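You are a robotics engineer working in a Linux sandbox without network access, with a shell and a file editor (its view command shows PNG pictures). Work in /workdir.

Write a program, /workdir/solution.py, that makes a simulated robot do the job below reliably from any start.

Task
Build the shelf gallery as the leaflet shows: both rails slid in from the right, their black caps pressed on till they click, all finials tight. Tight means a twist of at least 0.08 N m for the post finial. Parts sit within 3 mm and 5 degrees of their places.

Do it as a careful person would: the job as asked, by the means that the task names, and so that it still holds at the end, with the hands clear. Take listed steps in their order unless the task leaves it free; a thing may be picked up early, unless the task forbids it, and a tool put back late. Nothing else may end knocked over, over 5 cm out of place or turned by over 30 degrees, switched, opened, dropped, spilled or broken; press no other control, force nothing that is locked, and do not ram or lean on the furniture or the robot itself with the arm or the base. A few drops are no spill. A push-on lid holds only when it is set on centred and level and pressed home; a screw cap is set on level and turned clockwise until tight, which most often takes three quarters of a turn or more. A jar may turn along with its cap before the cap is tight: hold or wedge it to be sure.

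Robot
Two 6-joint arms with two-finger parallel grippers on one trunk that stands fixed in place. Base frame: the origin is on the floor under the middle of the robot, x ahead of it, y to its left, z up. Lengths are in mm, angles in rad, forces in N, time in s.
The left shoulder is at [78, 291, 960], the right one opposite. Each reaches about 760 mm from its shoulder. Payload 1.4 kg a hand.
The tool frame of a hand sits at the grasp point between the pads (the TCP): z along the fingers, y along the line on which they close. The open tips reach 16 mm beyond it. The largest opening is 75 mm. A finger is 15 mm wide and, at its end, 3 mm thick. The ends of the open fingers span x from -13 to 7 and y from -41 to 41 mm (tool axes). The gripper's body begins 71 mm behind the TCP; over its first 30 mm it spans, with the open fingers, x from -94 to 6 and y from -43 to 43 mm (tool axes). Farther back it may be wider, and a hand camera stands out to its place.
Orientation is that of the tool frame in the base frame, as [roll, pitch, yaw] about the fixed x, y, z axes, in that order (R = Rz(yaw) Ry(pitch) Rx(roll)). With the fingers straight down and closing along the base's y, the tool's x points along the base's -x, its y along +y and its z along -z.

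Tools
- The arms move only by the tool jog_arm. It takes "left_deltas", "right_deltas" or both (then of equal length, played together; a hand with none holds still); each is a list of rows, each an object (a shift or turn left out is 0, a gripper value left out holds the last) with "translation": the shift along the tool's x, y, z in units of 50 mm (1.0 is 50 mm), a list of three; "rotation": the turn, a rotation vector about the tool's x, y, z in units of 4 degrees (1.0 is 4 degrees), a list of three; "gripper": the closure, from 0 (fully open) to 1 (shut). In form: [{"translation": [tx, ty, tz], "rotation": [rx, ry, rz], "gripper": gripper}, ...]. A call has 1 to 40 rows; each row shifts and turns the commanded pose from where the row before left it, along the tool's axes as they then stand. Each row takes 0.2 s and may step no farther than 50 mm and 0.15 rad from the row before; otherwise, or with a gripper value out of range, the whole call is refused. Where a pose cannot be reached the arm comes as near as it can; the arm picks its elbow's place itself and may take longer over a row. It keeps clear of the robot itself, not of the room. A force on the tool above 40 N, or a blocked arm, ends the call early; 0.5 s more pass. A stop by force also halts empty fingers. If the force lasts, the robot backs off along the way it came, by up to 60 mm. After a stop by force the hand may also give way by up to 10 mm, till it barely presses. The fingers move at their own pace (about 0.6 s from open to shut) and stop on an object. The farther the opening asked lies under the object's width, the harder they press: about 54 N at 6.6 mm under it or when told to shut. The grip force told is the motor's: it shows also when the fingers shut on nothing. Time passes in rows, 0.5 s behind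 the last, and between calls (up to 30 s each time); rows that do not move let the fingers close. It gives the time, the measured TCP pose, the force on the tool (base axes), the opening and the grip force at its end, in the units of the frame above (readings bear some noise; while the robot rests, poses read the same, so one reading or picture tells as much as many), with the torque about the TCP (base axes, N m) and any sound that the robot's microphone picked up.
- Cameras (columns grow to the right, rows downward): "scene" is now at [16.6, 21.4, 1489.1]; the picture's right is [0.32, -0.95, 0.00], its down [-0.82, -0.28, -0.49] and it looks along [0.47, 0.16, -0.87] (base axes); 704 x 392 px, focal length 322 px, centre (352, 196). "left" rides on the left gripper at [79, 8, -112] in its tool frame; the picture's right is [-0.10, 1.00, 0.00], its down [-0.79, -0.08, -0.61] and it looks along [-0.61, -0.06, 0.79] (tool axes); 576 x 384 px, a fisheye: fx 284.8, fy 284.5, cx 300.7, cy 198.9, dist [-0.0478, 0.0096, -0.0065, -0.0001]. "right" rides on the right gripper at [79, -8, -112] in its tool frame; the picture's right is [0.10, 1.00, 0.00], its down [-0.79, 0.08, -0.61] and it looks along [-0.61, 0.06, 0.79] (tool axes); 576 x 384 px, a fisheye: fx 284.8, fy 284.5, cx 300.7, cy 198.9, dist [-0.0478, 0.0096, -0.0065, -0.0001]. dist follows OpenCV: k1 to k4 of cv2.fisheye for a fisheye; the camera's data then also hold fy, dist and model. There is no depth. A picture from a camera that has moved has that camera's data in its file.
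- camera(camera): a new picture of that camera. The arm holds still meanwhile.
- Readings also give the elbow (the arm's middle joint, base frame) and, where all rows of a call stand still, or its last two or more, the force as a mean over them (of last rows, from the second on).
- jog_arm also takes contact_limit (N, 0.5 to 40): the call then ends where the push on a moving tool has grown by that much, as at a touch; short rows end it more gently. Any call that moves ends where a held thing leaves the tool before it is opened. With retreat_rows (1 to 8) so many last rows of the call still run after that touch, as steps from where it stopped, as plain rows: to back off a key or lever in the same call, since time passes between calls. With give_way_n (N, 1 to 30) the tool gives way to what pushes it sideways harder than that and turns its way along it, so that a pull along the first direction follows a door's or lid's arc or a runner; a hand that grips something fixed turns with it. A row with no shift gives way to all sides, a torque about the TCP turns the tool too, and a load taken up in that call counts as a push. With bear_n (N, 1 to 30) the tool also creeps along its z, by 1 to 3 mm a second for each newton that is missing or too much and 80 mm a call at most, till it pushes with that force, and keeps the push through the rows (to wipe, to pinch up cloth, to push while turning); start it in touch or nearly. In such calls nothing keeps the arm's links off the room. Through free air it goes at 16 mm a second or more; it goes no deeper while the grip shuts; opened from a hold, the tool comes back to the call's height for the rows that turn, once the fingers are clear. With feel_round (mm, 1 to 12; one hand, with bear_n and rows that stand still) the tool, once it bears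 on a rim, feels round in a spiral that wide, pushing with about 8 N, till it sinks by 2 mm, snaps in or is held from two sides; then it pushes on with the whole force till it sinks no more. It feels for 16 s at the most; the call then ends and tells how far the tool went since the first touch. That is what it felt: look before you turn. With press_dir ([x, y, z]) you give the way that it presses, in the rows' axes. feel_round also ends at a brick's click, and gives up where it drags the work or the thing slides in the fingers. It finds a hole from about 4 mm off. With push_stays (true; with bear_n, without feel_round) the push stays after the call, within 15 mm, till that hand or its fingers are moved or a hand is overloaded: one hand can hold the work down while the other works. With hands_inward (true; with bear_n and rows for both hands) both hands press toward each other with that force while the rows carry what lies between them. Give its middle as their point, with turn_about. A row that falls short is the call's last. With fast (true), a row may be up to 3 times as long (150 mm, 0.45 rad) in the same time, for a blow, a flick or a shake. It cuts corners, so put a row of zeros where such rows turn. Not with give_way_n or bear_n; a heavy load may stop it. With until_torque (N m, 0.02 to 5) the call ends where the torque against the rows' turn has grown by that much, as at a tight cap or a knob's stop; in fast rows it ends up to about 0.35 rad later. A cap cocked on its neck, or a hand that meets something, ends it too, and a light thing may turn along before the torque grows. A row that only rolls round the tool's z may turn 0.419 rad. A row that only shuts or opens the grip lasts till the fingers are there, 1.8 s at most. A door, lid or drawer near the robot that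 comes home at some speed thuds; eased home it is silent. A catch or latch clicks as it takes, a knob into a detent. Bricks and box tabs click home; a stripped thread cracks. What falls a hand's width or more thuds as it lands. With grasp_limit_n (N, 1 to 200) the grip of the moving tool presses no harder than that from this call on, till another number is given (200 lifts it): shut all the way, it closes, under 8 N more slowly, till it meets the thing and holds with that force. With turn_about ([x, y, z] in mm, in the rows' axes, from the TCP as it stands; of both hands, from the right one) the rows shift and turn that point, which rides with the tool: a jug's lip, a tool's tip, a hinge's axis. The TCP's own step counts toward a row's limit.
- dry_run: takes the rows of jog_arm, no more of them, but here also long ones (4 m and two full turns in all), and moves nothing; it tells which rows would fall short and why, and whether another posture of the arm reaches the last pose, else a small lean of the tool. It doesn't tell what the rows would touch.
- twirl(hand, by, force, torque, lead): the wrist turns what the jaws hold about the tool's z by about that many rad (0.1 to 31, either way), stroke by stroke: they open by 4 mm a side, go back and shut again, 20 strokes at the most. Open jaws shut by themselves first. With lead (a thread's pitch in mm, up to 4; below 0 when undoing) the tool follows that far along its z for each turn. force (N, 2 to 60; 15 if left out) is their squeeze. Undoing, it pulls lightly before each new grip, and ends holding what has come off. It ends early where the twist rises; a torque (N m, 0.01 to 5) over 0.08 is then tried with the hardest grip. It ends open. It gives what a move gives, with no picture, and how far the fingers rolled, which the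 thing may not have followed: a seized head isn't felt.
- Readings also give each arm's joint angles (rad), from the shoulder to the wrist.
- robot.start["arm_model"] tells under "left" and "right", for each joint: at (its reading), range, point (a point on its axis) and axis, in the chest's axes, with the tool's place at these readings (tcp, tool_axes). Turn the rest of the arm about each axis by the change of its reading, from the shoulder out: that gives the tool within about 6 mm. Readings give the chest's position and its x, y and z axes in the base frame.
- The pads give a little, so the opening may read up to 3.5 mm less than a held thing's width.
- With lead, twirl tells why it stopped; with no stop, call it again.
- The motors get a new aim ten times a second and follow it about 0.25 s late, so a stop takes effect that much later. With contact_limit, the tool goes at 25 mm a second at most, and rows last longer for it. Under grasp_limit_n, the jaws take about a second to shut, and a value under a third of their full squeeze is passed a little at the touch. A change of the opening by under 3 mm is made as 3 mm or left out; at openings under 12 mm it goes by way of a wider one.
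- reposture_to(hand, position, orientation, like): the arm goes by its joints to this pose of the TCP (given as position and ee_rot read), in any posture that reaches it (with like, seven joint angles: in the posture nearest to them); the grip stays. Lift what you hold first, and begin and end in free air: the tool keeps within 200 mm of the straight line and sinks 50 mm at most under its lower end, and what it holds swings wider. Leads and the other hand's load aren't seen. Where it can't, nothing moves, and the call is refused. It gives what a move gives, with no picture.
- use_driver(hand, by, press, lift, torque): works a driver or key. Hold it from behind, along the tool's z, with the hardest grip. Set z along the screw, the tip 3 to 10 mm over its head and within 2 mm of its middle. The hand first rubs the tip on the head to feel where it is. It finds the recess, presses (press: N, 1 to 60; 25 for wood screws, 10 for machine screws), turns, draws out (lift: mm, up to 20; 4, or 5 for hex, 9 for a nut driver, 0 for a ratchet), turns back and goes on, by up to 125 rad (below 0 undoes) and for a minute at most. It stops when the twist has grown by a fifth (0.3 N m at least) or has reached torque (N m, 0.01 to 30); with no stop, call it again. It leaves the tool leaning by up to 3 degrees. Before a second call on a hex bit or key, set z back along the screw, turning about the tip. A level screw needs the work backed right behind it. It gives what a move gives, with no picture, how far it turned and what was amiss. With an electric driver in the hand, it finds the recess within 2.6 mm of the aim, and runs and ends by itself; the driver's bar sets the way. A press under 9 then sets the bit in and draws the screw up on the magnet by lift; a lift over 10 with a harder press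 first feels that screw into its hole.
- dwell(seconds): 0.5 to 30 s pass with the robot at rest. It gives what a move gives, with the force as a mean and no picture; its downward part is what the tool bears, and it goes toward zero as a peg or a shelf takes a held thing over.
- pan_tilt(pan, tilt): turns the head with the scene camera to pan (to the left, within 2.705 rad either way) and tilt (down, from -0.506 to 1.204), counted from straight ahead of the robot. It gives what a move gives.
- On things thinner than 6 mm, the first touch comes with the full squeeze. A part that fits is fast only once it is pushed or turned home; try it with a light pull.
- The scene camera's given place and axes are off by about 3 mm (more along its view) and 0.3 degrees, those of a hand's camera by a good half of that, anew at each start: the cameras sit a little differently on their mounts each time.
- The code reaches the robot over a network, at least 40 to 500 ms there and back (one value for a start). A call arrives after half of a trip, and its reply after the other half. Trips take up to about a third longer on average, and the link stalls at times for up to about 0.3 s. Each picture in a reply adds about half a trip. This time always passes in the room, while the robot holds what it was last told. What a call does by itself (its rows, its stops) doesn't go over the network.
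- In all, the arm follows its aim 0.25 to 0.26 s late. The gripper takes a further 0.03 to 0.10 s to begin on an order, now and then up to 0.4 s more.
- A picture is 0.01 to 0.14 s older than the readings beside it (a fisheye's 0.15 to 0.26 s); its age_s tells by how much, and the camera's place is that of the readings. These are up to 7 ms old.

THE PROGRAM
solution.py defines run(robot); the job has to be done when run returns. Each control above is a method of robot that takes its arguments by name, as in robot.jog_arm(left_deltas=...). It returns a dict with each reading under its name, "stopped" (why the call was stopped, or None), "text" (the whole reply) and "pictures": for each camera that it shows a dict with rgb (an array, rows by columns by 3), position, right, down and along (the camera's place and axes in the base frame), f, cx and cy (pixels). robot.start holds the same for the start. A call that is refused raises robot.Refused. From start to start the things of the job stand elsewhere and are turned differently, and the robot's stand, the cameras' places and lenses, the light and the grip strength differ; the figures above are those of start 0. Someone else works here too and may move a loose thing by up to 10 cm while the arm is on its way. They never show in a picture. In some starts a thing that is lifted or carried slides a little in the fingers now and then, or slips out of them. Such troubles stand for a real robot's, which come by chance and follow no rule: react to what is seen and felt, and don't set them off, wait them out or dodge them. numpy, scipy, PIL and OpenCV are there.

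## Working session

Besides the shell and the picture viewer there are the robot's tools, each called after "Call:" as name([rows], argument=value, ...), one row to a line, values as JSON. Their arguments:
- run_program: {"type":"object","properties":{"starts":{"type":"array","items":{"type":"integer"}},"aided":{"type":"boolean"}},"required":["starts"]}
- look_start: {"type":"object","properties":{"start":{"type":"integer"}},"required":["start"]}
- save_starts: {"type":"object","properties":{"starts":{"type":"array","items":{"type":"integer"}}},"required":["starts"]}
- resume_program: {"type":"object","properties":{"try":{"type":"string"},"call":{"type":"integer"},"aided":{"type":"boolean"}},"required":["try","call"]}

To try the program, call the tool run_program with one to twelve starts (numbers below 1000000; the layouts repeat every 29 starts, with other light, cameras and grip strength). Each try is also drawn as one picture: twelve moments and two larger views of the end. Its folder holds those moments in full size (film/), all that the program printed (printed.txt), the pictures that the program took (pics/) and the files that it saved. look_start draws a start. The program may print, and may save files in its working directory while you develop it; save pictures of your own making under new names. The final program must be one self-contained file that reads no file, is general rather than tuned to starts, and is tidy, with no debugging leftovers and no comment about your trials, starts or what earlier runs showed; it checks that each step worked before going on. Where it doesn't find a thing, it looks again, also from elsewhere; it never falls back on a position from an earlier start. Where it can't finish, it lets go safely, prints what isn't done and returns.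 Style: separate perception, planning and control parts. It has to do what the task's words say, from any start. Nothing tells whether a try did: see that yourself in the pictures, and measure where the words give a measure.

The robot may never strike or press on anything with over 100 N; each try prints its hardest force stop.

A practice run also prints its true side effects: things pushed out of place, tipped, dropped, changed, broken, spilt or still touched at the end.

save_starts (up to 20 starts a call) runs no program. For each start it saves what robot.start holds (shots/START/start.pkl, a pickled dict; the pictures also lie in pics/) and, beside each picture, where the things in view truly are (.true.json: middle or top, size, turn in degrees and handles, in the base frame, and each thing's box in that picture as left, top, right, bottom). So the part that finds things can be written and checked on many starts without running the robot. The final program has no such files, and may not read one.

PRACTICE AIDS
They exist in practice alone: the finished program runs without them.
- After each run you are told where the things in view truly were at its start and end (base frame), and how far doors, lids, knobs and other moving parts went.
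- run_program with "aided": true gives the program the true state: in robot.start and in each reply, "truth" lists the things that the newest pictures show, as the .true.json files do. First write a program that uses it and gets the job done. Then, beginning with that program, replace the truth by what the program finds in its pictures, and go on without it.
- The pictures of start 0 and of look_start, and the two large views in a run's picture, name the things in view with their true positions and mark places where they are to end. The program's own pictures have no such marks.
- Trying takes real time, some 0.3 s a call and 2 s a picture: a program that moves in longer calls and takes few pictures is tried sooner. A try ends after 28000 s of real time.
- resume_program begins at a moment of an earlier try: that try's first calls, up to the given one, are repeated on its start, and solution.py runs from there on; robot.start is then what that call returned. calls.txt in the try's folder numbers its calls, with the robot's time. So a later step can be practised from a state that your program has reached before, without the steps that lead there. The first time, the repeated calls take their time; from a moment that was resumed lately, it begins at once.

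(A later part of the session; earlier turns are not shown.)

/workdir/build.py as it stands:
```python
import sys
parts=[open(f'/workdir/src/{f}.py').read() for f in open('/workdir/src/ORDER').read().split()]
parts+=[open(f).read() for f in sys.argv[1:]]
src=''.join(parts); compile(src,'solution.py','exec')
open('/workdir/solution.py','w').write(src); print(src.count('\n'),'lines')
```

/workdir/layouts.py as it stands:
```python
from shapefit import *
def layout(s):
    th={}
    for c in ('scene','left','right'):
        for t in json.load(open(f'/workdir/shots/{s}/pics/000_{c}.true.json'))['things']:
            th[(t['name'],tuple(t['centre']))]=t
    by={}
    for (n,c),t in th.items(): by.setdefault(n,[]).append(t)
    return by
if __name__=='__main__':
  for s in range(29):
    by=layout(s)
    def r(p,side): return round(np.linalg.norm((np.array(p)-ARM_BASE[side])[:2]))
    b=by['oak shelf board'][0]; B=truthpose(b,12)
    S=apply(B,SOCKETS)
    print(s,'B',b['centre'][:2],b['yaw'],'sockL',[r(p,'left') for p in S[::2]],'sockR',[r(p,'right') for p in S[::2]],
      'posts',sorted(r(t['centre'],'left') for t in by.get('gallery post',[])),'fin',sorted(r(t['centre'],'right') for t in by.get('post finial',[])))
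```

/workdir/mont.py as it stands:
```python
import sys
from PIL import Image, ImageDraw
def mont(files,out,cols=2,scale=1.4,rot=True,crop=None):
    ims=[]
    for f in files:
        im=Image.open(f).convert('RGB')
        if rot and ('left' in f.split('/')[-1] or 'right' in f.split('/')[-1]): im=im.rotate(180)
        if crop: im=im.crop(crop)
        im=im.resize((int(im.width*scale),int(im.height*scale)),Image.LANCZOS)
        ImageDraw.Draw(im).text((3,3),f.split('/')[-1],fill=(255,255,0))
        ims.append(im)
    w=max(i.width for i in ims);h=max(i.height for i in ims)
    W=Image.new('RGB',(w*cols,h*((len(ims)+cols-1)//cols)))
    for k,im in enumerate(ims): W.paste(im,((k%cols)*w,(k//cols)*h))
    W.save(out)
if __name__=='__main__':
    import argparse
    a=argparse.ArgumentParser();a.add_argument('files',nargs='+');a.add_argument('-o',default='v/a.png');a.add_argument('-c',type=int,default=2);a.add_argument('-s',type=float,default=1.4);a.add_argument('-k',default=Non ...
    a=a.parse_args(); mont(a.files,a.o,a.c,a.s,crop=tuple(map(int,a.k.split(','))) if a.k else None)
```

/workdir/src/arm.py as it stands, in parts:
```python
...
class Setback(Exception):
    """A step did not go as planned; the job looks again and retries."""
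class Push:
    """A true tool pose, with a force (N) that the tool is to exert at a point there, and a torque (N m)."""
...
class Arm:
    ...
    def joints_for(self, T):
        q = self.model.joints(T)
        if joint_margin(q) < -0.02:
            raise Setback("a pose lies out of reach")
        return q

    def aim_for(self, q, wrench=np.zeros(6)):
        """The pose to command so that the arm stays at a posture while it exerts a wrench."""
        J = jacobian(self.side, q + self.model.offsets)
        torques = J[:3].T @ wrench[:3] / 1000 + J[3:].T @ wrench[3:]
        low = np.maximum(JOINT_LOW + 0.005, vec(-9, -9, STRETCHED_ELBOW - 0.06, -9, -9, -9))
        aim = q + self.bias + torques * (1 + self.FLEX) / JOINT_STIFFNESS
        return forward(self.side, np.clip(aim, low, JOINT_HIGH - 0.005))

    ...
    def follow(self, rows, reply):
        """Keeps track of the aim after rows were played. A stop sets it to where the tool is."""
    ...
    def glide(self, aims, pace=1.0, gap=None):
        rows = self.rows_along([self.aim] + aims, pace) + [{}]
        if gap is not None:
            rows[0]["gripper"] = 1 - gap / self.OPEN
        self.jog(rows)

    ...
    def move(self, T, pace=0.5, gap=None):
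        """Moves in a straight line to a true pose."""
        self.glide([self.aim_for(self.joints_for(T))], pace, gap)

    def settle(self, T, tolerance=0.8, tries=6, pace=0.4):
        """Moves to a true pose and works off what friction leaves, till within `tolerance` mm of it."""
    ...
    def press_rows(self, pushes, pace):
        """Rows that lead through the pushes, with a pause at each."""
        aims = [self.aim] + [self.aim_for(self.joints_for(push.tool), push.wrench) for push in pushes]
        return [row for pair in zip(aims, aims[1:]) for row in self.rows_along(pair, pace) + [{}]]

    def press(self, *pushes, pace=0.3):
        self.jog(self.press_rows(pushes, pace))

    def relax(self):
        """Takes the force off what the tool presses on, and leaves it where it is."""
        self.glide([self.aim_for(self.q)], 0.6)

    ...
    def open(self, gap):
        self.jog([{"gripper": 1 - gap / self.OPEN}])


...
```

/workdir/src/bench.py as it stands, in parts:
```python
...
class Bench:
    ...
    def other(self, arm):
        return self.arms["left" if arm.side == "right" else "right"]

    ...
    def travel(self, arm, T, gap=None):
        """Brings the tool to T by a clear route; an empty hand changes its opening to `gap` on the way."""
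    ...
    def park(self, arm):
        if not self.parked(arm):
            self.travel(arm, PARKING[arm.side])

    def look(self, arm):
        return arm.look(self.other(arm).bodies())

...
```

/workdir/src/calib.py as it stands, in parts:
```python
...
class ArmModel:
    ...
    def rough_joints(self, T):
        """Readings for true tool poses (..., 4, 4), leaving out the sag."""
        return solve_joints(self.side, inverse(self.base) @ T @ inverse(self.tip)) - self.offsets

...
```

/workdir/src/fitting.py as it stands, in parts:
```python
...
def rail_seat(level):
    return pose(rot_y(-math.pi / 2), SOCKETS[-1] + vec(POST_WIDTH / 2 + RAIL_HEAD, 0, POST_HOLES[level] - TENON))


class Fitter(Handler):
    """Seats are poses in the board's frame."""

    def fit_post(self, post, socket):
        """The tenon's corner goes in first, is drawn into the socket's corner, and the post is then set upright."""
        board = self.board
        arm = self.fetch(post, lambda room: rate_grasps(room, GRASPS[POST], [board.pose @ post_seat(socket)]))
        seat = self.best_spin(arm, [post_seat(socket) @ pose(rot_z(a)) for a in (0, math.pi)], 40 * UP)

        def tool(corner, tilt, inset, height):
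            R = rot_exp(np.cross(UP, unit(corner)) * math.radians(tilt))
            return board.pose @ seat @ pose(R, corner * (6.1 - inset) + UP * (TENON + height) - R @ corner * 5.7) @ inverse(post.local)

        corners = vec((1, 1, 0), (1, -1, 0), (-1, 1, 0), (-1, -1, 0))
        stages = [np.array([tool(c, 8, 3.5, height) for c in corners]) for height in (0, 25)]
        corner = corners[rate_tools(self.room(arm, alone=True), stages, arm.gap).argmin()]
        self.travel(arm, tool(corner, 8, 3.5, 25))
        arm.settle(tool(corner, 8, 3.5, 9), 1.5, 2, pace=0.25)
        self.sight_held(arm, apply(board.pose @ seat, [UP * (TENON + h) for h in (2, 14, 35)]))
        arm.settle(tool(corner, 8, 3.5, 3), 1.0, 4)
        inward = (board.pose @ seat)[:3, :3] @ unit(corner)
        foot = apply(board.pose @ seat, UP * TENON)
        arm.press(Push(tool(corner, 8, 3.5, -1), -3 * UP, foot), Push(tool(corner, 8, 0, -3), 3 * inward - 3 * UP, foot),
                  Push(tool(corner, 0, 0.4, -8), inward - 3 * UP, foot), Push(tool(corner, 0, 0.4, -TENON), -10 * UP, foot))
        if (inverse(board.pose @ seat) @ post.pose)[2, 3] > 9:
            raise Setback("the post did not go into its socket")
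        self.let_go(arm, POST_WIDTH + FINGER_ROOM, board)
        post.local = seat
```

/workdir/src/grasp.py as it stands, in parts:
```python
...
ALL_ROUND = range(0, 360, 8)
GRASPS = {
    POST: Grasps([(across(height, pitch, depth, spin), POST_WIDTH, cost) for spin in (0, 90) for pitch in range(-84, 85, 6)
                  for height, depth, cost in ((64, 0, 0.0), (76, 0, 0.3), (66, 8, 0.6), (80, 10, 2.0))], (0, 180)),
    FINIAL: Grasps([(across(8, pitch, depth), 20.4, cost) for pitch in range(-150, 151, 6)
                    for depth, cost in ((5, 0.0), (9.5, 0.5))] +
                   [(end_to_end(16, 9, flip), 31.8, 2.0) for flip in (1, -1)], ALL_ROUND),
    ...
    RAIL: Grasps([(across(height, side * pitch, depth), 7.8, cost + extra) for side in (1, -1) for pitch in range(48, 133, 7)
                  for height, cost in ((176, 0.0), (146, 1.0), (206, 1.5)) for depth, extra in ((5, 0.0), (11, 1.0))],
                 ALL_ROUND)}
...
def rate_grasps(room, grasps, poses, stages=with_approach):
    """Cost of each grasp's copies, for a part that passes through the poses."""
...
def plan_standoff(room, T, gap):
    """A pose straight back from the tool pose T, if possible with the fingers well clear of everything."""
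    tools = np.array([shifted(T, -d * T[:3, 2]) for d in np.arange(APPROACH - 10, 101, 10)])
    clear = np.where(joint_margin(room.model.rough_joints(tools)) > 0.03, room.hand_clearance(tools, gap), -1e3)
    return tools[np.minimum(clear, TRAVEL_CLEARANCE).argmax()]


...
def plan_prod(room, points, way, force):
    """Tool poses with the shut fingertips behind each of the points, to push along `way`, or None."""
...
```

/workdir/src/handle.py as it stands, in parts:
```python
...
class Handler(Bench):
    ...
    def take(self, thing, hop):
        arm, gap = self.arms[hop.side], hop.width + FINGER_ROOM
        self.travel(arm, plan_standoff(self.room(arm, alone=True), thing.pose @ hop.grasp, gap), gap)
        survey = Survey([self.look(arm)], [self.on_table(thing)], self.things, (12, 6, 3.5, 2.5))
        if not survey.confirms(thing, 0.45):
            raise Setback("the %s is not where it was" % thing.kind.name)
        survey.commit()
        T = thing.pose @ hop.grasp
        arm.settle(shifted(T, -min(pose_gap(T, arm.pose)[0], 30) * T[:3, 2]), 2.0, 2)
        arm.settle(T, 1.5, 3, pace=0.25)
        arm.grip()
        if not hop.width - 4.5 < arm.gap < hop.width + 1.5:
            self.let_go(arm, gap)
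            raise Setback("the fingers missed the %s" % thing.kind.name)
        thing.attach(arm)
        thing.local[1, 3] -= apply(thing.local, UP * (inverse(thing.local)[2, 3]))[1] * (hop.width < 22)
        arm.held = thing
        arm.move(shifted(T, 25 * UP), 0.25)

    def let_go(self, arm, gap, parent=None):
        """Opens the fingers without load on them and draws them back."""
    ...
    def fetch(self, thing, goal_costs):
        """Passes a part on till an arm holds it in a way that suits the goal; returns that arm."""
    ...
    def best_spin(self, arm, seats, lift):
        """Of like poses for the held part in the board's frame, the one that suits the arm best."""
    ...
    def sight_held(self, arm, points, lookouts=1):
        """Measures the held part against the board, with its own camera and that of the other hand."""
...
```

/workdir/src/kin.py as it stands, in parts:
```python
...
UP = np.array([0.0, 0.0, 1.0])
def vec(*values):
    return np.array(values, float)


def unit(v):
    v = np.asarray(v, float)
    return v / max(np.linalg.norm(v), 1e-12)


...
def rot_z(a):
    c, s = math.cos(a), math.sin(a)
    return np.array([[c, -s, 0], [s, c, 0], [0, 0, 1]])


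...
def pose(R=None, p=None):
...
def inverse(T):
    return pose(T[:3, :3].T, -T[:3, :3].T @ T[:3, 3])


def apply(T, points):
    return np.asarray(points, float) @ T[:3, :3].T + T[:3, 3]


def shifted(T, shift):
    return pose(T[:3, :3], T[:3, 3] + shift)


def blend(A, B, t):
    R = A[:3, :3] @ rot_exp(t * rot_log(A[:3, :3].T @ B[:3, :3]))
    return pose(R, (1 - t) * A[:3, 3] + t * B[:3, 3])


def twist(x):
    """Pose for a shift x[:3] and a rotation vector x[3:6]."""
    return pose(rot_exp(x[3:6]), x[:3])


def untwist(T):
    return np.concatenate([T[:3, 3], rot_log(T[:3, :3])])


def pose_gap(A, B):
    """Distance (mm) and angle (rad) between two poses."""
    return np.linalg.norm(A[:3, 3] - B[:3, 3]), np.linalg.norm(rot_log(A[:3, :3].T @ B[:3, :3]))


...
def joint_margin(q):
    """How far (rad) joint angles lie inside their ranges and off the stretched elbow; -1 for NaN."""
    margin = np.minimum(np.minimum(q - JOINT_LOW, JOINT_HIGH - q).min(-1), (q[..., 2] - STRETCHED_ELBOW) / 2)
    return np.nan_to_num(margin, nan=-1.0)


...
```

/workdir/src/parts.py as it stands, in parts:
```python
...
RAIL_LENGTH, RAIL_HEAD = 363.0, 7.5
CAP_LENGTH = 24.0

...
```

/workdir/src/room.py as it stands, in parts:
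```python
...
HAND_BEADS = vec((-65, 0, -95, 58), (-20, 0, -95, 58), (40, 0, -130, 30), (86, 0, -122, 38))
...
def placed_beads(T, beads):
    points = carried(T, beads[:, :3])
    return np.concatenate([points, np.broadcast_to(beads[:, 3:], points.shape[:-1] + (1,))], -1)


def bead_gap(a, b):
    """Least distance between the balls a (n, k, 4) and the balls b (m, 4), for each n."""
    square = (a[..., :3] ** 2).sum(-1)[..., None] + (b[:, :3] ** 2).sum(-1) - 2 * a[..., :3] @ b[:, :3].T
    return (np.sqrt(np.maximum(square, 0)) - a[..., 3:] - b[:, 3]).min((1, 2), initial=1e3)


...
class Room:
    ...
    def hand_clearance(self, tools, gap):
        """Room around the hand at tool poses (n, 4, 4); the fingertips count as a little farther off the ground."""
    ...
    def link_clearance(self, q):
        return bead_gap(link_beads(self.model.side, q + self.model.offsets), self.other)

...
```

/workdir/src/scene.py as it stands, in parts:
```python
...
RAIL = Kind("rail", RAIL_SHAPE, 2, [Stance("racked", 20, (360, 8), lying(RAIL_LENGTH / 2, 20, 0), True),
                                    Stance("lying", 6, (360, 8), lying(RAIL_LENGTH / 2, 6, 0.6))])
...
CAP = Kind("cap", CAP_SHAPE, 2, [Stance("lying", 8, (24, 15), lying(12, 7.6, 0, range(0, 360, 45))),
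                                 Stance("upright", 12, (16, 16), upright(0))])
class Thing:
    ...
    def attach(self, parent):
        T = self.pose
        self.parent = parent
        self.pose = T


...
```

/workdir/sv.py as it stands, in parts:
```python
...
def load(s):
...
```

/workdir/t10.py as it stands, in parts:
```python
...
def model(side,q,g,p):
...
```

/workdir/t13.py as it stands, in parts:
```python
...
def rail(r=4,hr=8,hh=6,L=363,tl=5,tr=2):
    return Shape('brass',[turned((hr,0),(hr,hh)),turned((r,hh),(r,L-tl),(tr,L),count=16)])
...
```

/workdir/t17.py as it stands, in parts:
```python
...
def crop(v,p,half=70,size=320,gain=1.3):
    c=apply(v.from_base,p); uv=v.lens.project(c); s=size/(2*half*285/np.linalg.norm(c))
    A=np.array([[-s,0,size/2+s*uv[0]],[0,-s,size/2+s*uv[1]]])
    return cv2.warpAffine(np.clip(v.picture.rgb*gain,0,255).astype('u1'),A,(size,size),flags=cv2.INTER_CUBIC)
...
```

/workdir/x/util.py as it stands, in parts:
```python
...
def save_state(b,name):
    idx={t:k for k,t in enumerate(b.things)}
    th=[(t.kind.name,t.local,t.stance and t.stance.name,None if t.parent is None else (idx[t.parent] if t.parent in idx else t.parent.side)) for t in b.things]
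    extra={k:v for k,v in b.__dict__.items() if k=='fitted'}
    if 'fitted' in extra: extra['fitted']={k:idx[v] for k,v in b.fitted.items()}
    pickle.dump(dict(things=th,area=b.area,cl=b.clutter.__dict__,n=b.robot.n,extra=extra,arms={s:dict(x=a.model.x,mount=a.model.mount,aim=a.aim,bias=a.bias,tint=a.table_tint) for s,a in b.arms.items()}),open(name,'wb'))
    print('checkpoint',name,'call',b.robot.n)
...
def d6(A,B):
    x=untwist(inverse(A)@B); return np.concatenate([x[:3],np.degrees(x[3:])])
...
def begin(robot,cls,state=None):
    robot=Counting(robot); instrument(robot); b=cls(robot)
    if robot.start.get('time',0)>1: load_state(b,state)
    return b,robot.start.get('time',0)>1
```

```bash
cd /workdir
python - <<'E'
import re
def sub(f,a,b):
    s=open(f).read(); assert s.count(a)==1,(f,a,s.count(a)); open(f,'w').write(s.replace(a,b))
sub('src/handle.py',"""        thing.attach(arm)
        thing.local[1, 3] -= apply(thing.local, UP * (inverse(thing.local)[2, 3]))[1] * (hop.width < 22)
        arm.held = thing
""","""        unaligned = untwist(inverse(arm.pose) @ T) * vec(1, 0, 1, 0, 1, 0)
        thing.parent, thing.local, arm.held = arm, twist(unaligned) @ inverse(hop.grasp), thing
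""")
sub('src/grasp.py',"((176, 0.0), (146, 1.0), (206, 1.5))","((150, 0.0), (176, 0.7), (120, 1.0))")
sub('src/bench.py',"""    def look(self, arm):""","""    def press_both(self, pushes):
        \"\"\"Takes both arms to their pushes at once.\"\"\"
        rows = {arm: arm.press_rows([push], 0.4) for arm, push in pushes.items()}
        count = max(map(len, rows.values()))
        rows = {arm: own + [{}] * (count - len(own)) for arm, own in rows.items()}
        reply = self.robot.jog_arm(**{arm.side + "_deltas": own for arm, own in rows.items()})
        for arm, own in rows.items():
            arm.follow(own, reply)
        if reply["stopped"]:
            raise Setback(reply["stopped"])
        return reply

    def look(self, arm):""")
s=open('src/fitting.py').read()
s=s.replace('''class Fitter(Handler):''','''def cap_seat(level):
    return rail_seat(level) @ pose(p=UP * (RAIL_LENGTH - CAP_DEPTH))


def drawn_back(seat, distance):
    return seat @ pose(p=-UP * distance)


def spun(seat):
    return [seat @ pose(rot_z(a)) for a in np.radians(ALL_ROUND)]


class Fitter(Handler):''')
s+='''
    def fit_rail(self, rail, level):
        """The hand threads the rail through the first posts, lets go, and pushes it home by its head."""
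        board, clear_of_post = self.board, RAIL_LENGTH - RAIL_HEAD
        stages = [drawn_back(rail_seat(level), d) for d in (clear_of_post + 10, 205)]
        arm = self.fetch(rail, lambda room: rate_grasps(room, GRASPS[RAIL], [board.pose @ T for T in stages]))
        seat = self.best_spin(arm, spun(stages[0]), -160 * board.pose[:3, 0]) @ pose(p=UP * (clear_of_post + 10))

        def tool(distance):
            return board.pose @ drawn_back(seat, distance) @ inverse(rail.local)

        self.travel(arm, tool(clear_of_post + 30))
        arm.settle(tool(clear_of_post + 14), 1.5, 2, pace=0.25)
        self.sight_held(arm, apply(board.pose @ seat, [UP * (RAIL_HEAD - d) for d in (-1, 14, 40)]), 2)
        arm.settle(tool(clear_of_post + 5), 1.0, 4)
        distances = np.arange(110.0, 215.0, 3.0)
        tools = np.array([tool(d) for d in distances])
        room = self.room(arm, alone=True)
        free = (room.hand_clearance(tools, 26.0) > 8) & (joint_margin(arm.model.rough_joints(tools)) > 0.03)
        last = distances[free.argmax()] if free.any() else distances[-1]
        for distance in [d for d in (clear_of_post - 16, clear_of_post - 96, clear_of_post - 176) if d > last] + [last]:
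            self.slide(arm, tool(distance))
        self.let_go(arm, 26.0, board)
        rail.local = drawn_back(seat, (inverse(rail.local) @ seat)[2, 3])
        self.push_rail_home(arm, rail, seat)

    def slide(self, arm, T, force=1.5):
        """Pushes in a straight line to T, and checks that the tool has come along."""
        way = unit(T[:3, 3] - arm.pose[:3, 3])
        steps = np.linspace(0, 1, int(pose_gap(arm.pose, T)[0] / 25) + 2)[1:]
        arm.glide([arm.aim_for(arm.joints_for(blend(arm.pose, T, t)), Push(T, force * way).wrench) for t in steps], 0.25)
        print('   slide', d6(T, arm.pose), 'lag %.1f' % ((T - arm.pose)[:3, 3] @ way), arm.force)
        if (T - arm.pose)[:3, 3] @ way > 9:
            raise Setback("the rail does not slide")

    def push_rail_home(self, arm, rail, seat):
        board = self.board
        out, way = (inverse(rail.local) @ seat)[2, 3], (board.pose @ seat)[:3, 2]
        stops = [out + 12] + [d for d in (179, 99, 19) if d < out - 10] + [0]
        heads = [apply(board.pose @ seat, -UP * d) - UP * d / 80 for d in stops]
        tools = plan_prod(self.room(arm, [rail], alone=True), heads, way, 6.0)
        if tools is None:
            raise Setback("no way to push the rail home")
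        self.travel(arm, plan_standoff(self.room(arm, alone=True), tools[0], 0.0), 0.0)
        arm.settle(tools[0], 1.5, 3, pace=0.25)
        for T in tools[1:]:
            self.slide(arm, T)
        arm.press(Push(tools[-1], 6 * way, heads[-1]))
        print('   home', d6(tools[-1], arm.pose), 'lag %.1f' % ((tools[-1] - arm.pose)[:3, 3] @ way), arm.force)
        arm.relax()
        rail.local = seat
        arm.move(shifted(tools[-1], -15 * way), 0.3)

    def fit_cap(self, cap, rail, level):
        """One hand slips the cap over the rail's tip and presses, while the other backs the rail's head."""
        board = self.board
        way = (board.pose @ rail_seat(level))[:3, 2]
        stages = [drawn_back(cap_seat(level), -d) for d in (0, CAP_DEPTH + 20)]
        arm = self.fetch(cap, lambda room: rate_grasps(room, GRASPS[CAP], [board.pose @ T for T in stages]))
        seat = self.best_spin(arm, spun(cap_seat(level)), (CAP_DEPTH + 20) * way)

        def tool(distance):
            return board.pose @ drawn_back(seat, -distance) @ inverse(cap.local)

        self.travel(arm, tool(CAP_DEPTH + 20))
        arm.settle(tool(CAP_DEPTH + 8), 1.5, 2, pace=0.25)
        self.sight_held(arm, apply(board.pose @ seat, [UP * (CAP_DEPTH + d) for d in (-8, 1, 7)]), 2)
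        arm.settle(tool(CAP_DEPTH + 3), 0.7, 5)
        arm.press(Push(tool(CAP_DEPTH - 8), -1.0 * way), pace=0.15)
        print('   slipped on', d6(tool(0), arm.pose), 'out %.1f' % ((arm.pose - tool(0))[:3, 3] @ way), arm.force)
        self.snapshot = arm, cap, rail, seat
'''
open('src/fitting.py','w').write(s)
sub('src/parts.py',"CAP_LENGTH = 24.0","CAP_LENGTH, CAP_DEPTH = 24.0, 18.0")
E
cat > x/e5.py <<'E'

def run(robot):
    b,resumed=begin(robot,Fitter,'/workdir/runs/014_start27/s1.pkl'); board=b.board
    try:
        rails=[t for t in b.things if t.kind is RAIL]; caps=[t for t in b.things if t.kind is CAP]
        b.fit_rail(rails[0],0)
        save_state(b,'s2.pkl')
        b.fit_cap(caps[0],rails[0],0)
        save_state(b,'s3.pkl')
    except Exception: traceback.print_exc(file=sys.stdout)
E
python build.py x/util.py x/e5.py && python -c "import solution"
```

```text
2022 lines
```

Call:
resume_program(try="runs/014_start27", call=144)

```text
start 27: the program ran to its end; ended at 412 s after 22 calls; force stops 0; side effects: gal rail0 is still touched; picture: runs/015_start27/film.png
truly, at the start (base frame, mm): oak shelf board middle [470.0, 150.0, 742.0], turned -90.0 degrees; gallery post middle [254.0, 548.0, 778.0], turned -153.0 degrees; gallery post middle [354.0, 579.0, 778.0], turned -107.0 degrees; gallery post middle [541.0, 419.0, 778.0], turned 9.0 degrees; gallery post middle [335.0, 222.0, 778.0], turned 175.0 degrees; gallery post middle [426.0, 397.0, 778.0], turned -100.0 degrees; gallery rail middle [266.0, 11.0, 750.0], turned 175.0 degrees; gallery rail middle [316.0, 7.0, 750.0], turned 175.0 degrees; post finial middle [504.0, -99.0, 740.0], turned -90.0 degrees; post finial middle [529.0, -228.0, 740.0],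 turned 109.0 degrees; post finial middle [451.0, -314.0, 740.0], turned 143.0 degrees; post finial middle [539.0, -156.0, 740.0], turned -172.0 degrees; post finial middle [583.0, -298.0, 740.0], turned -3.0 degrees; rail end cap middle [290.0, 476.0, 746.0], turned 142.0 degrees; rail end cap middle [330.0, 445.0, 746.0], turned 142.0 degrees; end cap rest middle [311.0, 460.0, 735.0], turned -128.0 degrees
truly, at the end (base frame, mm): oak shelf board middle [470.0, 150.0, 742.0], turned -90.0 degrees; gallery post middle [426.0, -10.0, 785.0], turned 90.0 degrees; gallery post middle [425.0, 150.0, 785.0], turned -90.0 degrees; gallery rail middle [426.0, -85.0, 774.0], turned -176.0 degrees; gallery rail middle [316.0, 7.0, 750.0], turned 175.0 degrees; post finial middle [504.0, -99.0, 740.0], turned -90.0 degrees; post finial middle [529.0, -228.0, 740.0], turned 109.0 degrees; post finial middle [451.0, -314.0, 740.0], turned 143.0 degrees; post finial middle [539.0, -156.0, 740.0], turned -172.0 degrees; post finial middle [583.0, -298.0, 740.0], turned -3.0 degrees; rail rest middle [292.0, 6.0, 740.0], turned -95.0 degrees; leaflet middle [788.0, 134.0, 863.0], turned -90.0 degrees
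  [146] #1 take rail 0.73/131 [ 0.6 -0.  -0.2  0.2  0.  -0.2] cams
  [160] #2 sight_held board 0.78/125 [-0.4 -1.2 -0.9  0.2  0.2 -0.1] rail 0.80/190 [-0.4  0.2 -0.2 -0.1 -0.2  0.2] cams 4.3 4.6
   slide [-5.9  0.   3.   0.1 -1.1 -0.6] lag -6.2 [ 0.5  0.9 -1.8]
   slide [-2.7 -0.3  1.2  0.2 -0.8 -0.5] lag -2.8 [-0.3 -1.9 -1.9]
   slide [41.7 -1.2 -3.4 -1.1  6.   1.1] lag 41.8 [ 1.1 -9.3 -1.7]
Traceback (most recent call last):
  File "solution.py", line 2018, in run
    b.fit_rail(rails[0],0)
    ~~~~~~~~~~^^^^^^^^^^^^
  File "solution.py", line 1896, in fit_rail
    self.slide(arm, tool(distance))
    ~~~~~~~~~~^^^^^^^^^^^^^^^^^^^^^
  File "solution.py", line 1908, in slide
    raise Setback("the rail does not slide")
<run_path>.Setback: the rail does not slide
```

```bash
cd /workdir && ls runs/015_start27 runs/015_start27/film && cat runs/015_start27/calls.txt | tail -25 | cut -c1-220 && python mont.py runs/015_start27/my_002* -o v/a.png -c 1 -s 1
```

```text
runs/015_start27:
calls.txt
film
film.png
my_001_take_rail.jpg
my_002_sight_held_rail.jpg
pics
printed.txt
solution.py
sv_001.pkl
sv_002.pkl

runs/015_start27/film:
00_0s.png
01_21s.png
02_44s.png
03_84s.png
04_106s.png
05_128s.png
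06_166s.png
07_200s.png
08_240s.png
09_300s.png
10_358s.png
11_412s.png
142 339.7 s jog_arm
143 343.3 s jog_arm
144 350.5 s jog_arm
145 357.8 s jog_arm
146 358.3 s camera
147 360.3 s jog_arm
148 361.7 s jog_arm
149 364.1 s jog_arm
150 365.5 s jog_arm
151 366.9 s jog_arm
152 369.1 s jog_arm
153 377.6 s jog_arm
154 379.6 s jog_arm
155 381.2 s jog_arm
156 388.7 s jog_arm
157 389.1 s camera
158 397.2 s jog_arm
159 397.6 s camera
160 398.3 s camera
161 400.4 s jog_arm
162 401.8 s jog_arm
163 403.2 s jog_arm
164 405.6 s jog_arm
165 409.1 s jog_arm
166 412.1 s jog_arm
```

View /workdir/runs/015_start27/film.png

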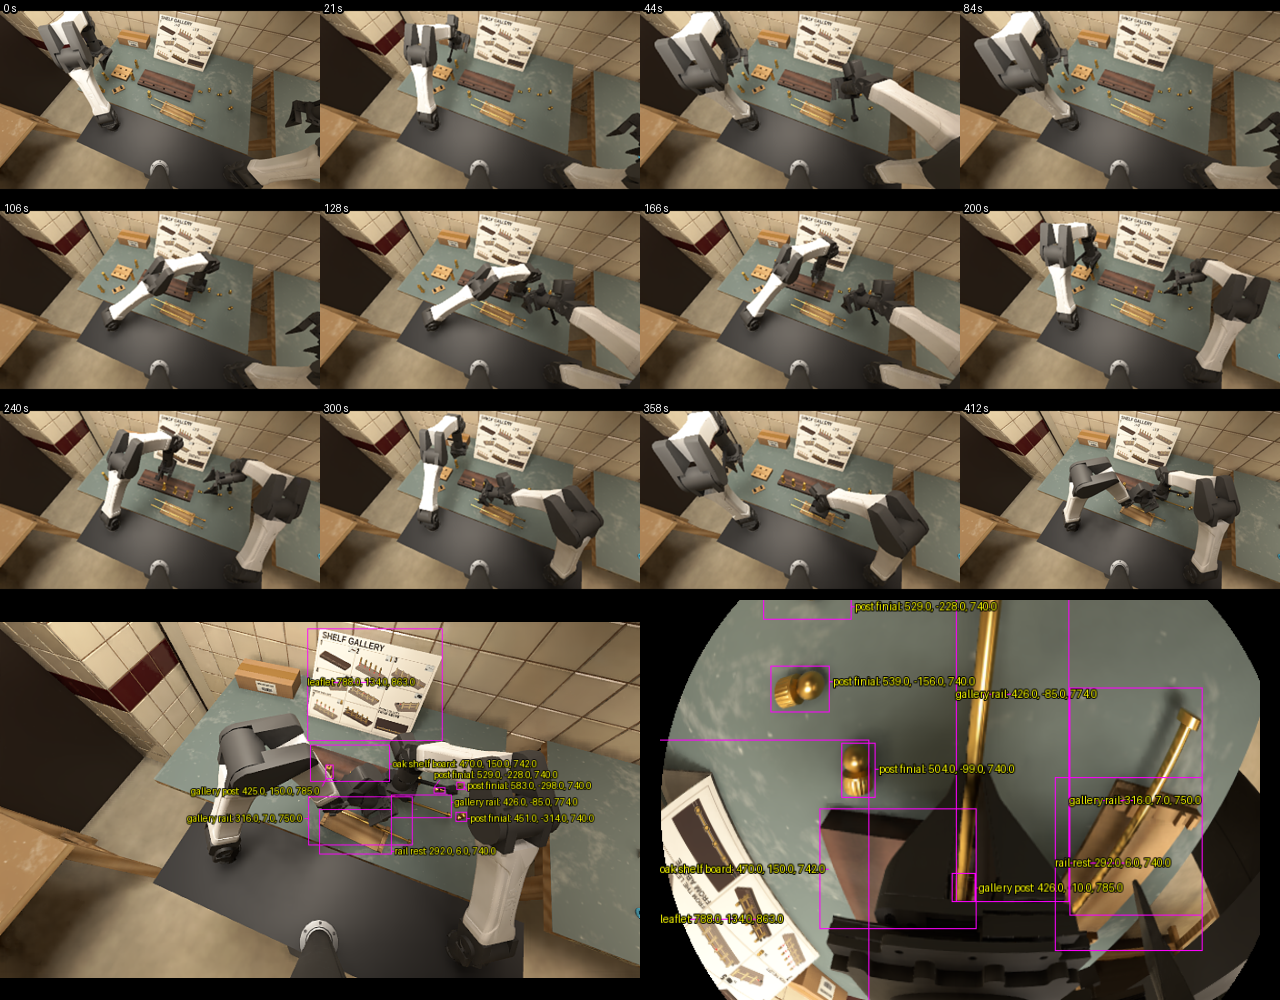

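```bash
cd /workdir && python -c "
from PIL import Image
im=Image.open('runs/015_start27/film/11_412s.png'); print(im.size)
w,h=im.size
im.crop((int(w*.33),int(h*.25),int(w*.83),int(h*.75))).resize((1056,588),Image.LANCZOS).save('v/b.png')
" && python mont.py v/b.png v/a.png -o v/c.png -c 1 -s 1; ls runs/015_start27/pics; cat runs/015_start27/printed.txt | head -5
```

```text
(640, 400)
179_right.json
179_right.png
191_left.json
191_left.png
193_left.json
193_left.png
195_right.json
195_right.png
  [146] #1 take rail 0.73/131 [ 0.6 -0.  -0.2  0.2  0.  -0.2] cams
  [160] #2 sight_held board 0.78/125 [-0.4 -1.2 -0.9  0.2  0.2 -0.1] rail 0.80/190 [-0.4  0.2 -0.2 -0.1 -0.2  0.2] cams 4.3 4.6
   slide [-5.9  0.   3.   0.1 -1.1 -0.6] lag -6.2 [ 0.5  0.9 -1.8]
   slide [-2.7 -0.3  1.2  0.2 -0.8 -0.5] lag -2.8 [-0.3 -1.9 -1.9]
   slide [41.7 -1.2 -3.4 -1.1  6.   1.1] lag 41.8 [ 1.1 -9.3 -1.7]
```

View /workdir/v/c.png

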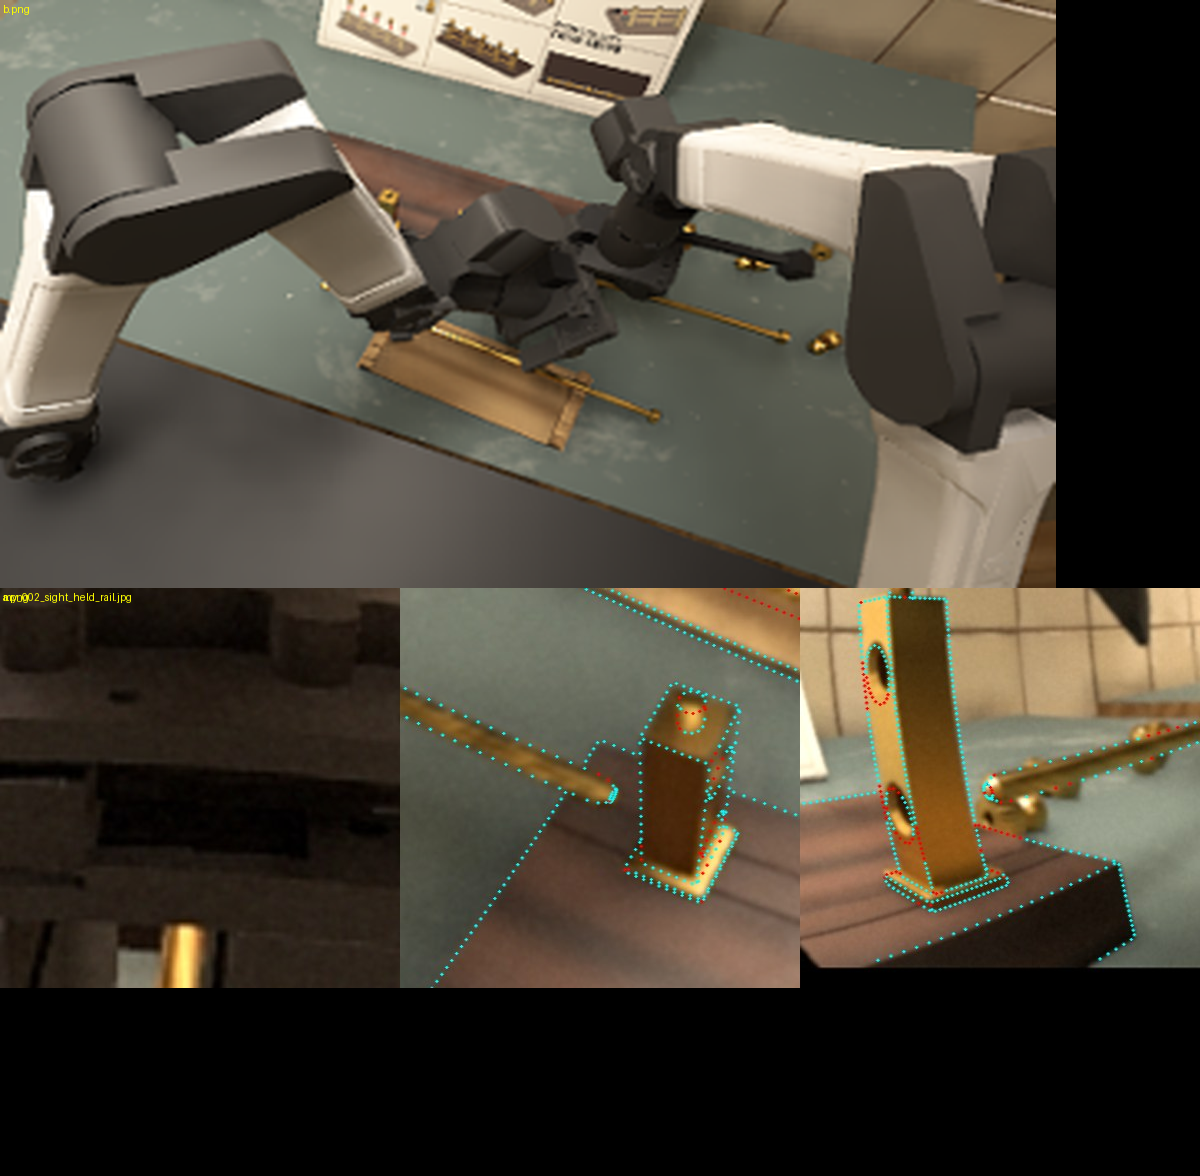

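```bash
cd /workdir && cat > ed.py <<'E'
def sub(f,a,b):
    f=f if '/' in f else 'src/'+f+'.py'
    s=open(f).read(); assert s.count(a)==1,(f,a,s.count(a)); open(f,'w').write(s.replace(a,b))
E
python - <<'E'
from ed import sub
sub('bench',"""    def press_both(""","""    def make_way(self, arm, tools):
        \"\"\"Parks the other arm if it is near any of the tool poses that this one is about to pass.\"\"\"
        tools, room = np.array(tools), self.room(arm)
        postures = np.nan_to_num(arm.model.rough_joints(tools))
        if min(room.link_clearance(postures).min(), bead_gap(placed_beads(tools, HAND_BEADS), room.other).min()) < 20:
            self.park(self.other(arm))

    def press_both(""")
sub('fitting',"""        arm.settle(tool(clear_of_post + 5), 1.0, 4)
""","""        self.make_way(arm, [tool(d) for d in np.linspace(clear_of_post, 160, 6)])
        arm.settle(tool(clear_of_post + 5), 1.0, 4)
""")
sub('fitting',"""        self.travel(arm, plan_standoff(self.room(arm, alone=True), tools[0], 0.0), 0.0)
""","""        self.make_way(arm, tools)
        self.travel(arm, plan_standoff(self.room(arm, alone=True), tools[0], 0.0), 0.0)
""")
E
python build.py x/util.py x/e5.py && python -c "import solution"
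```

```text
2031 lines
```

Call:
resume_program(try="runs/014_start27", call=144)

```text
start 27: the program ran to its end; ended at 486 s after 47 calls; force stops 0; side effects: none; picture: runs/016_start27/film.png
truly, at the start (base frame, mm): oak shelf board middle [470.0, 150.0, 742.0], turned -90.0 degrees; gallery post middle [254.0, 548.0, 778.0], turned -153.0 degrees; gallery post middle [354.0, 579.0, 778.0], turned -107.0 degrees; gallery post middle [541.0, 419.0, 778.0], turned 9.0 degrees; gallery post middle [335.0, 222.0, 778.0], turned 175.0 degrees; gallery post middle [426.0, 397.0, 778.0], turned -100.0 degrees; gallery rail middle [266.0, 11.0, 750.0], turned 175.0 degrees; gallery rail middle [316.0, 7.0, 750.0], turned 175.0 degrees; post finial middle [504.0, -99.0, 740.0], turned -90.0 degrees; post finial middle [529.0, -228.0, 740.0], turned 109.0 degrees; post finial middle [451.0, -314.0, 740.0], turned 143.0 degrees; post finial middle [539.0, -156.0, 740.0], turned -172.0 degrees; post finial middle [583.0, -298.0, 740.0], turned -3.0 degrees; rail end cap middle [290.0, 476.0, 746.0], turned 142.0 degrees; rail end cap middle [330.0, 445.0, 746.0], turned 142.0 degrees; end cap rest middle [311.0, 460.0, 735.0], turned -128.0 degrees
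truly, at the end (base frame, mm): oak shelf board middle [470.0, 150.0, 742.0], turned -90.0 degrees; gallery post middle [425.0, 70.0, 785.0], turned 90.0 degrees; gallery post middle [425.0, 230.0, 785.0], turned -89.0 degrees; gallery post middle [425.0, 310.0, 785.0], turned 90.0 degrees; gallery post middle [425.0, -10.0, 785.0], turned 90.0 degrees; gallery post middle [425.0, 150.0, 785.0], turned -90.0 degrees; gallery rail middle [425.0, 156.0, 775.0], turned -180.0 degrees; gallery rail middle [316.0, 7.0, 750.0], turned 175.0 degrees; post finial middle [504.0, -99.0, 740.0], turned -90.0 degrees; post finial middle [451.0, -314.0, 740.0], turned 143.0 degrees; post finial middle [539.0, -156.0, 740.0], turned -172.0 degrees; rail end cap middle [288.0, 476.0, 746.0], turned -38.0 degrees; rail end cap middle [328.0, 443.0, 746.0], turned -38.0 degrees; end cap rest middle [309.0, 460.0, 735.0], turned -128.0 degrees; rail rest middle [292.0, 6.0, 740.0], turned -95.0 degrees; post holder middle [450.0, 505.0, 742.0], turned -90.0 degrees
  [146] #1 take rail 0.75/129 [ 0.9 -0.1 -0.2  0.2  0.  -0.4] cams
  [162] #2 sight_held board 0.86/203 [-2.  -0.8 -1.8 -0.   0.4  0.2] rail 0.75/242 [-1.5  0.   0.1 -0.1 -0.4  0.4] cams 4.8 4.8
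   slide [-6.  -1.8  0.3  0.6 -1.1 -0.5] lag -6.1 [-0.3 -1.3 -1.6]
   slide [-5.6 -0.4  0.4  0.8 -1.1 -0. ] lag -5.6 [-1.  -2.1 -0.9]
   slide [-6.3 -0.4 -0.1  0.6 -1.4 -0.1] lag -6.2 [ 0.  -0.9 -2.1]
   slide [-2.6 -1.4  1.1  0.1 -0.6  0.5] lag -2.4 [-0.1 -1.6  1.6]
   slide [-7.5  1.   3.4 -0.9 -1.6 -0.3] lag -7.7 [ 0.6 -0.4  0.8]
   slide [-10.4   1.8   1.8  -0.5  -1.6  -0.9] lag -8.3 [-1.  -0.7  0.9]
   slide [-9.7  0.5 -0.8 -0.2 -1.8 -0.9] lag -1.2 [ 0.2 -0.7  2.2]
   home [-10.   -0.   -1.2  -0.2  -1.8  -0.4] lag -5.8 [-0.4 -6.4  1.6]
checkpoint s2.pkl call 180
  [182] #3 take cap 0.76/29 [-0.1  0.4  0.5 -0.  -0.   0.7] cams
Traceback (most recent call last):
  File "solution.py", line 2029, in run
    b.fit_cap(caps[0],rails[0],0)
    ~~~~~~~~~^^^^^^^^^^^^^^^^^^^^
  File "solution.py", line 1942, in fit_cap
    arm = self.fetch(cap, lambda room: rate_grasps(room, GRASPS[CAP], [board.pose @ T for T in stages]))
  File "solution.py", line 1802, in fetch
    self.take(thing, hop)
    ~~~~~~~~~^^^^^^^^^^^^
  File "solution.py", line 1761, in take
    raise Setback("the fingers missed the %s" % thing.kind.name)
<run_path>.Setback: the fingers missed the cap
```

```bash
cd /workdir && ls runs/016_start27 runs/016_start27/pics && python - <<'E'
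from PIL import Image
import glob
f=sorted(glob.glob('runs/016_start27/pics/*left.png'))[-1]
im=Image.open(f); im.crop((176,20,416,200)).resize((960,720),Image.BICUBIC).rotate(180).save('v/b.png')
E
python mont.py v/b.png runs/016_start27/my_003* -o v/a.png -c 2 -s 0.7
```

```text
runs/016_start27:
calls.txt
film
film.png
my_001_take_rail.jpg
my_002_sight_held_rail.jpg
my_003_take_cap.jpg
pics
printed.txt
s2.pkl
solution.py
sv_001.pkl
sv_002.pkl
sv_003.pkl

runs/016_start27/pics:
179_right.json
179_right.png
193_left.json
193_left.png
197_left.json
197_left.png
198_right.json
198_right.png
220_left.json
220_left.png
```

View /workdir/v/a.png

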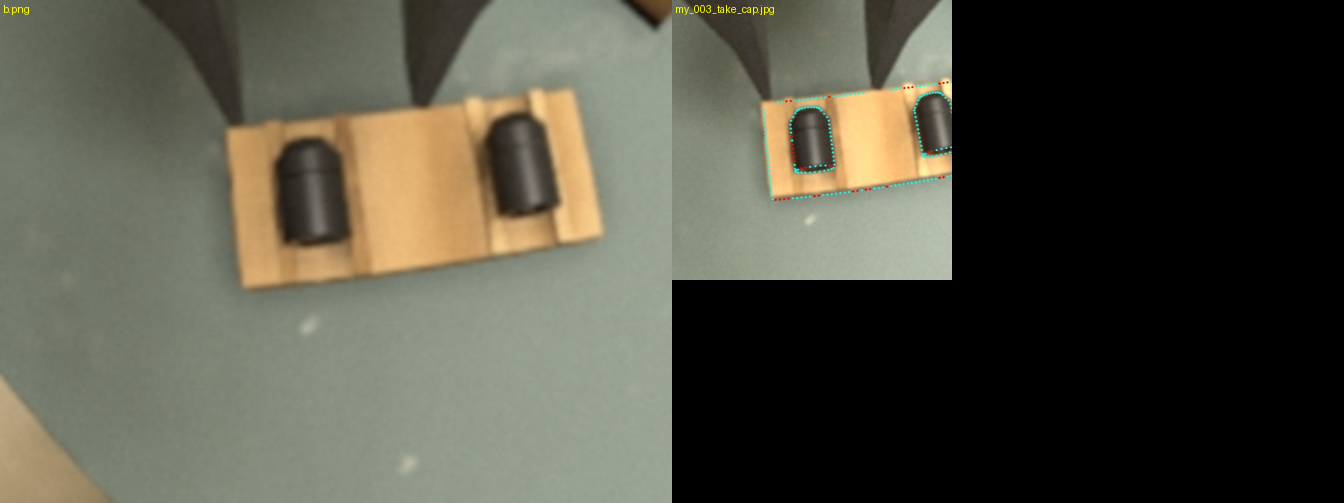

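```bash
cd /workdir && python - <<'E'
import json,glob
for f in glob.glob('shots/27/pics/*scene.true.json'):
    d=json.load(open(f)); d=d if isinstance(d,list) else d.get('things',d)
    for t in d:
        if 'cap' in t['name'] or 'rest' in t['name'] or 'holder' in t['name']: print(t)
E
cat rv.py sv.py | head -70
```

```text
{'name': 'rail end cap', 'centre': [290.0, 476.0, 746.0], 'size': [16.0, 15.0, 24.0], 'yaw': 142.0, 'tilt': 90, 'foot_top_z': [737.0, 755.0], 'box': [249, 171, 256, 179]}
{'name': 'rail end cap', 'centre': [330.0, 445.0, 746.0], 'size': [16.0, 15.0, 24.0], 'yaw': 142.0, 'tilt': 90, 'foot_top_z': [737.0, 755.0], 'box': [263, 164, 270, 172]}
{'name': 'end cap rest', 'centre': [311.0, 460.0, 735.0], 'size': [40.0, 90.0, 11.0], 'yaw': -128.0, 'tilt': 0, 'foot_top_z': [730.0, 740.0], 'box': [246, 162, 276, 184]}
from dev import *
exec(open('/workdir/x/util.py').read())
class FakeArm:
    def __init__(s,side): s.side=side; s.model=ArmModel(side); s.reply=None; s.pose=np.eye(4)
    def note(s,r): pass
class FB: pass
def state(run,name):
    b=FB(); b.arms={k:FakeArm(k) for k in ('left','right')}; load_state(b,f'/workdir/runs/{run}/{name}'); return b
def view(b,run,n,gap=75):
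    f=glob.glob(f'/workdir/runs/{run}/pics/{n:03d}_*.png')[0]; sd='left' if 'left' in f.split('/')[-1] else 'right'; raw=loadpic(f)
    return View(raw,b.arms[sd].model,solve_joints(sd,reported_camera_pose(raw)@inverse(CAMERA_MOUNT[sd])),gap,b.arms[sd].table_tint)
def onboard(v,B):
    f=sight_board(v,B,(14,8,4,2.5)); v.camera=B@f.camera_on_board; v.from_base=inverse(v.camera); return f
def zoom(v,p,half,size,bodies=(),gain=1.2,spacing=2.0):
    c=apply(v.from_base,p); uv=v.lens.project(c); s=size/(2*half*285/np.linalg.norm(c))
    A=np.array([[-s,0,size/2+s*uv[0]],[0,-s,size/2+s*uv[1]]])
    im=cv2.warpAffine(np.clip(v.picture.rgb*gain,0,255).astype('u1'),A,(size,size),flags=cv2.INTER_CUBIC)
    for k,(sh,T) in enumerate(bodies):
        m=EdgeMatches(v.picture,sh,v.from_base@T,[(a,v.from_base@t) for j,(a,t) in enumerate(bodies) if j!=k],2.5,spacing)
        for q in m.uv: cv2.circle(im,tuple(np.round((A@[*q,1])*16).astype(int).tolist()),16,(0,255,255),-1,cv2.LINE_AA,4)
    return im
from layouts import *
STARTS=[0,3,7,13,16,17,20,22,23,25,26,28]
def rawviews(s,run='009'):
    L=pickle.load(open(f'/workdir/runs/{run}_start{s}/survey.pkl','rb'))
    M={k:ArmModel(k) for k in ('left','right')}; V=[]; tint={}
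    for e in L:
        sd=e['side']; q=solve_joints(sd,reported_camera_pose(e['raw'])@inverse(CAMERA_MOUNT[sd]))
        V.append(View(e['raw'],M[sd],q,e['gap'],tint.get(sd)))
        if V[-1].picture.table_share>0.15: tint[sd]=V[-1].picture.tint
    return M,V,L
def load(s):
    M,V,L=rawviews(s); by=layout(s); B=truthpose(by['oak shelf board'][0],12)
    for k in M: fit_mount(M[k],[v for v in V if v.model.side==k][:4]); M[k].calibrated=True
    for v in V: v.update()
    S=[(v,sight_board(v,B)) for v in V]
    G=[(v,f) for v,f in S if f.share>0.6 and f.extent[0]>60]
    B2,mis=calibrate(B,G)
    for v in V: v.update()
    return M,V,B2,B2@inverse(B),by,(S,mis)
if __name__=='__main__':
    ims=[]
    for s in STARTS:
        M,V,B,E,by,(S,mis)=load(s)
        print(s,' '.join(f'{f.share:.2f}/{f.extent[0]:.0f}' for v,f in S),'mis',mis.max().round(1),np.median(mis).round(1))
        X,Y=np.meshgrid(np.arange(1000,100,-3.),np.arange(900,-750,-3.),indexing='ij'); P=np.stack([X,Y,X*0+730],-1)
        acc=np.zeros(X.shape+(3,)); W=np.zeros(X.shape)
        for v in V:
            c=apply(v.from_base,P); uv=v.lens.project(c); ok=(read_along(v.picture.blocked,uv)<.01)&(uv>0).all(-1)&(uv<vec(575,383)).all(-1)&(c[...,2]>0)
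            w=ok*(200/np.linalg.norm(c,axis=-1))**8; acc+=w[...,None]*read_along(v.picture.rgb,uv); W+=w
        ims.append(np.clip(acc/np.maximum(W,1e-12)[...,None]*1.2,0,255).astype('u1'))
    tile(ims,3,'v/a.png')
```

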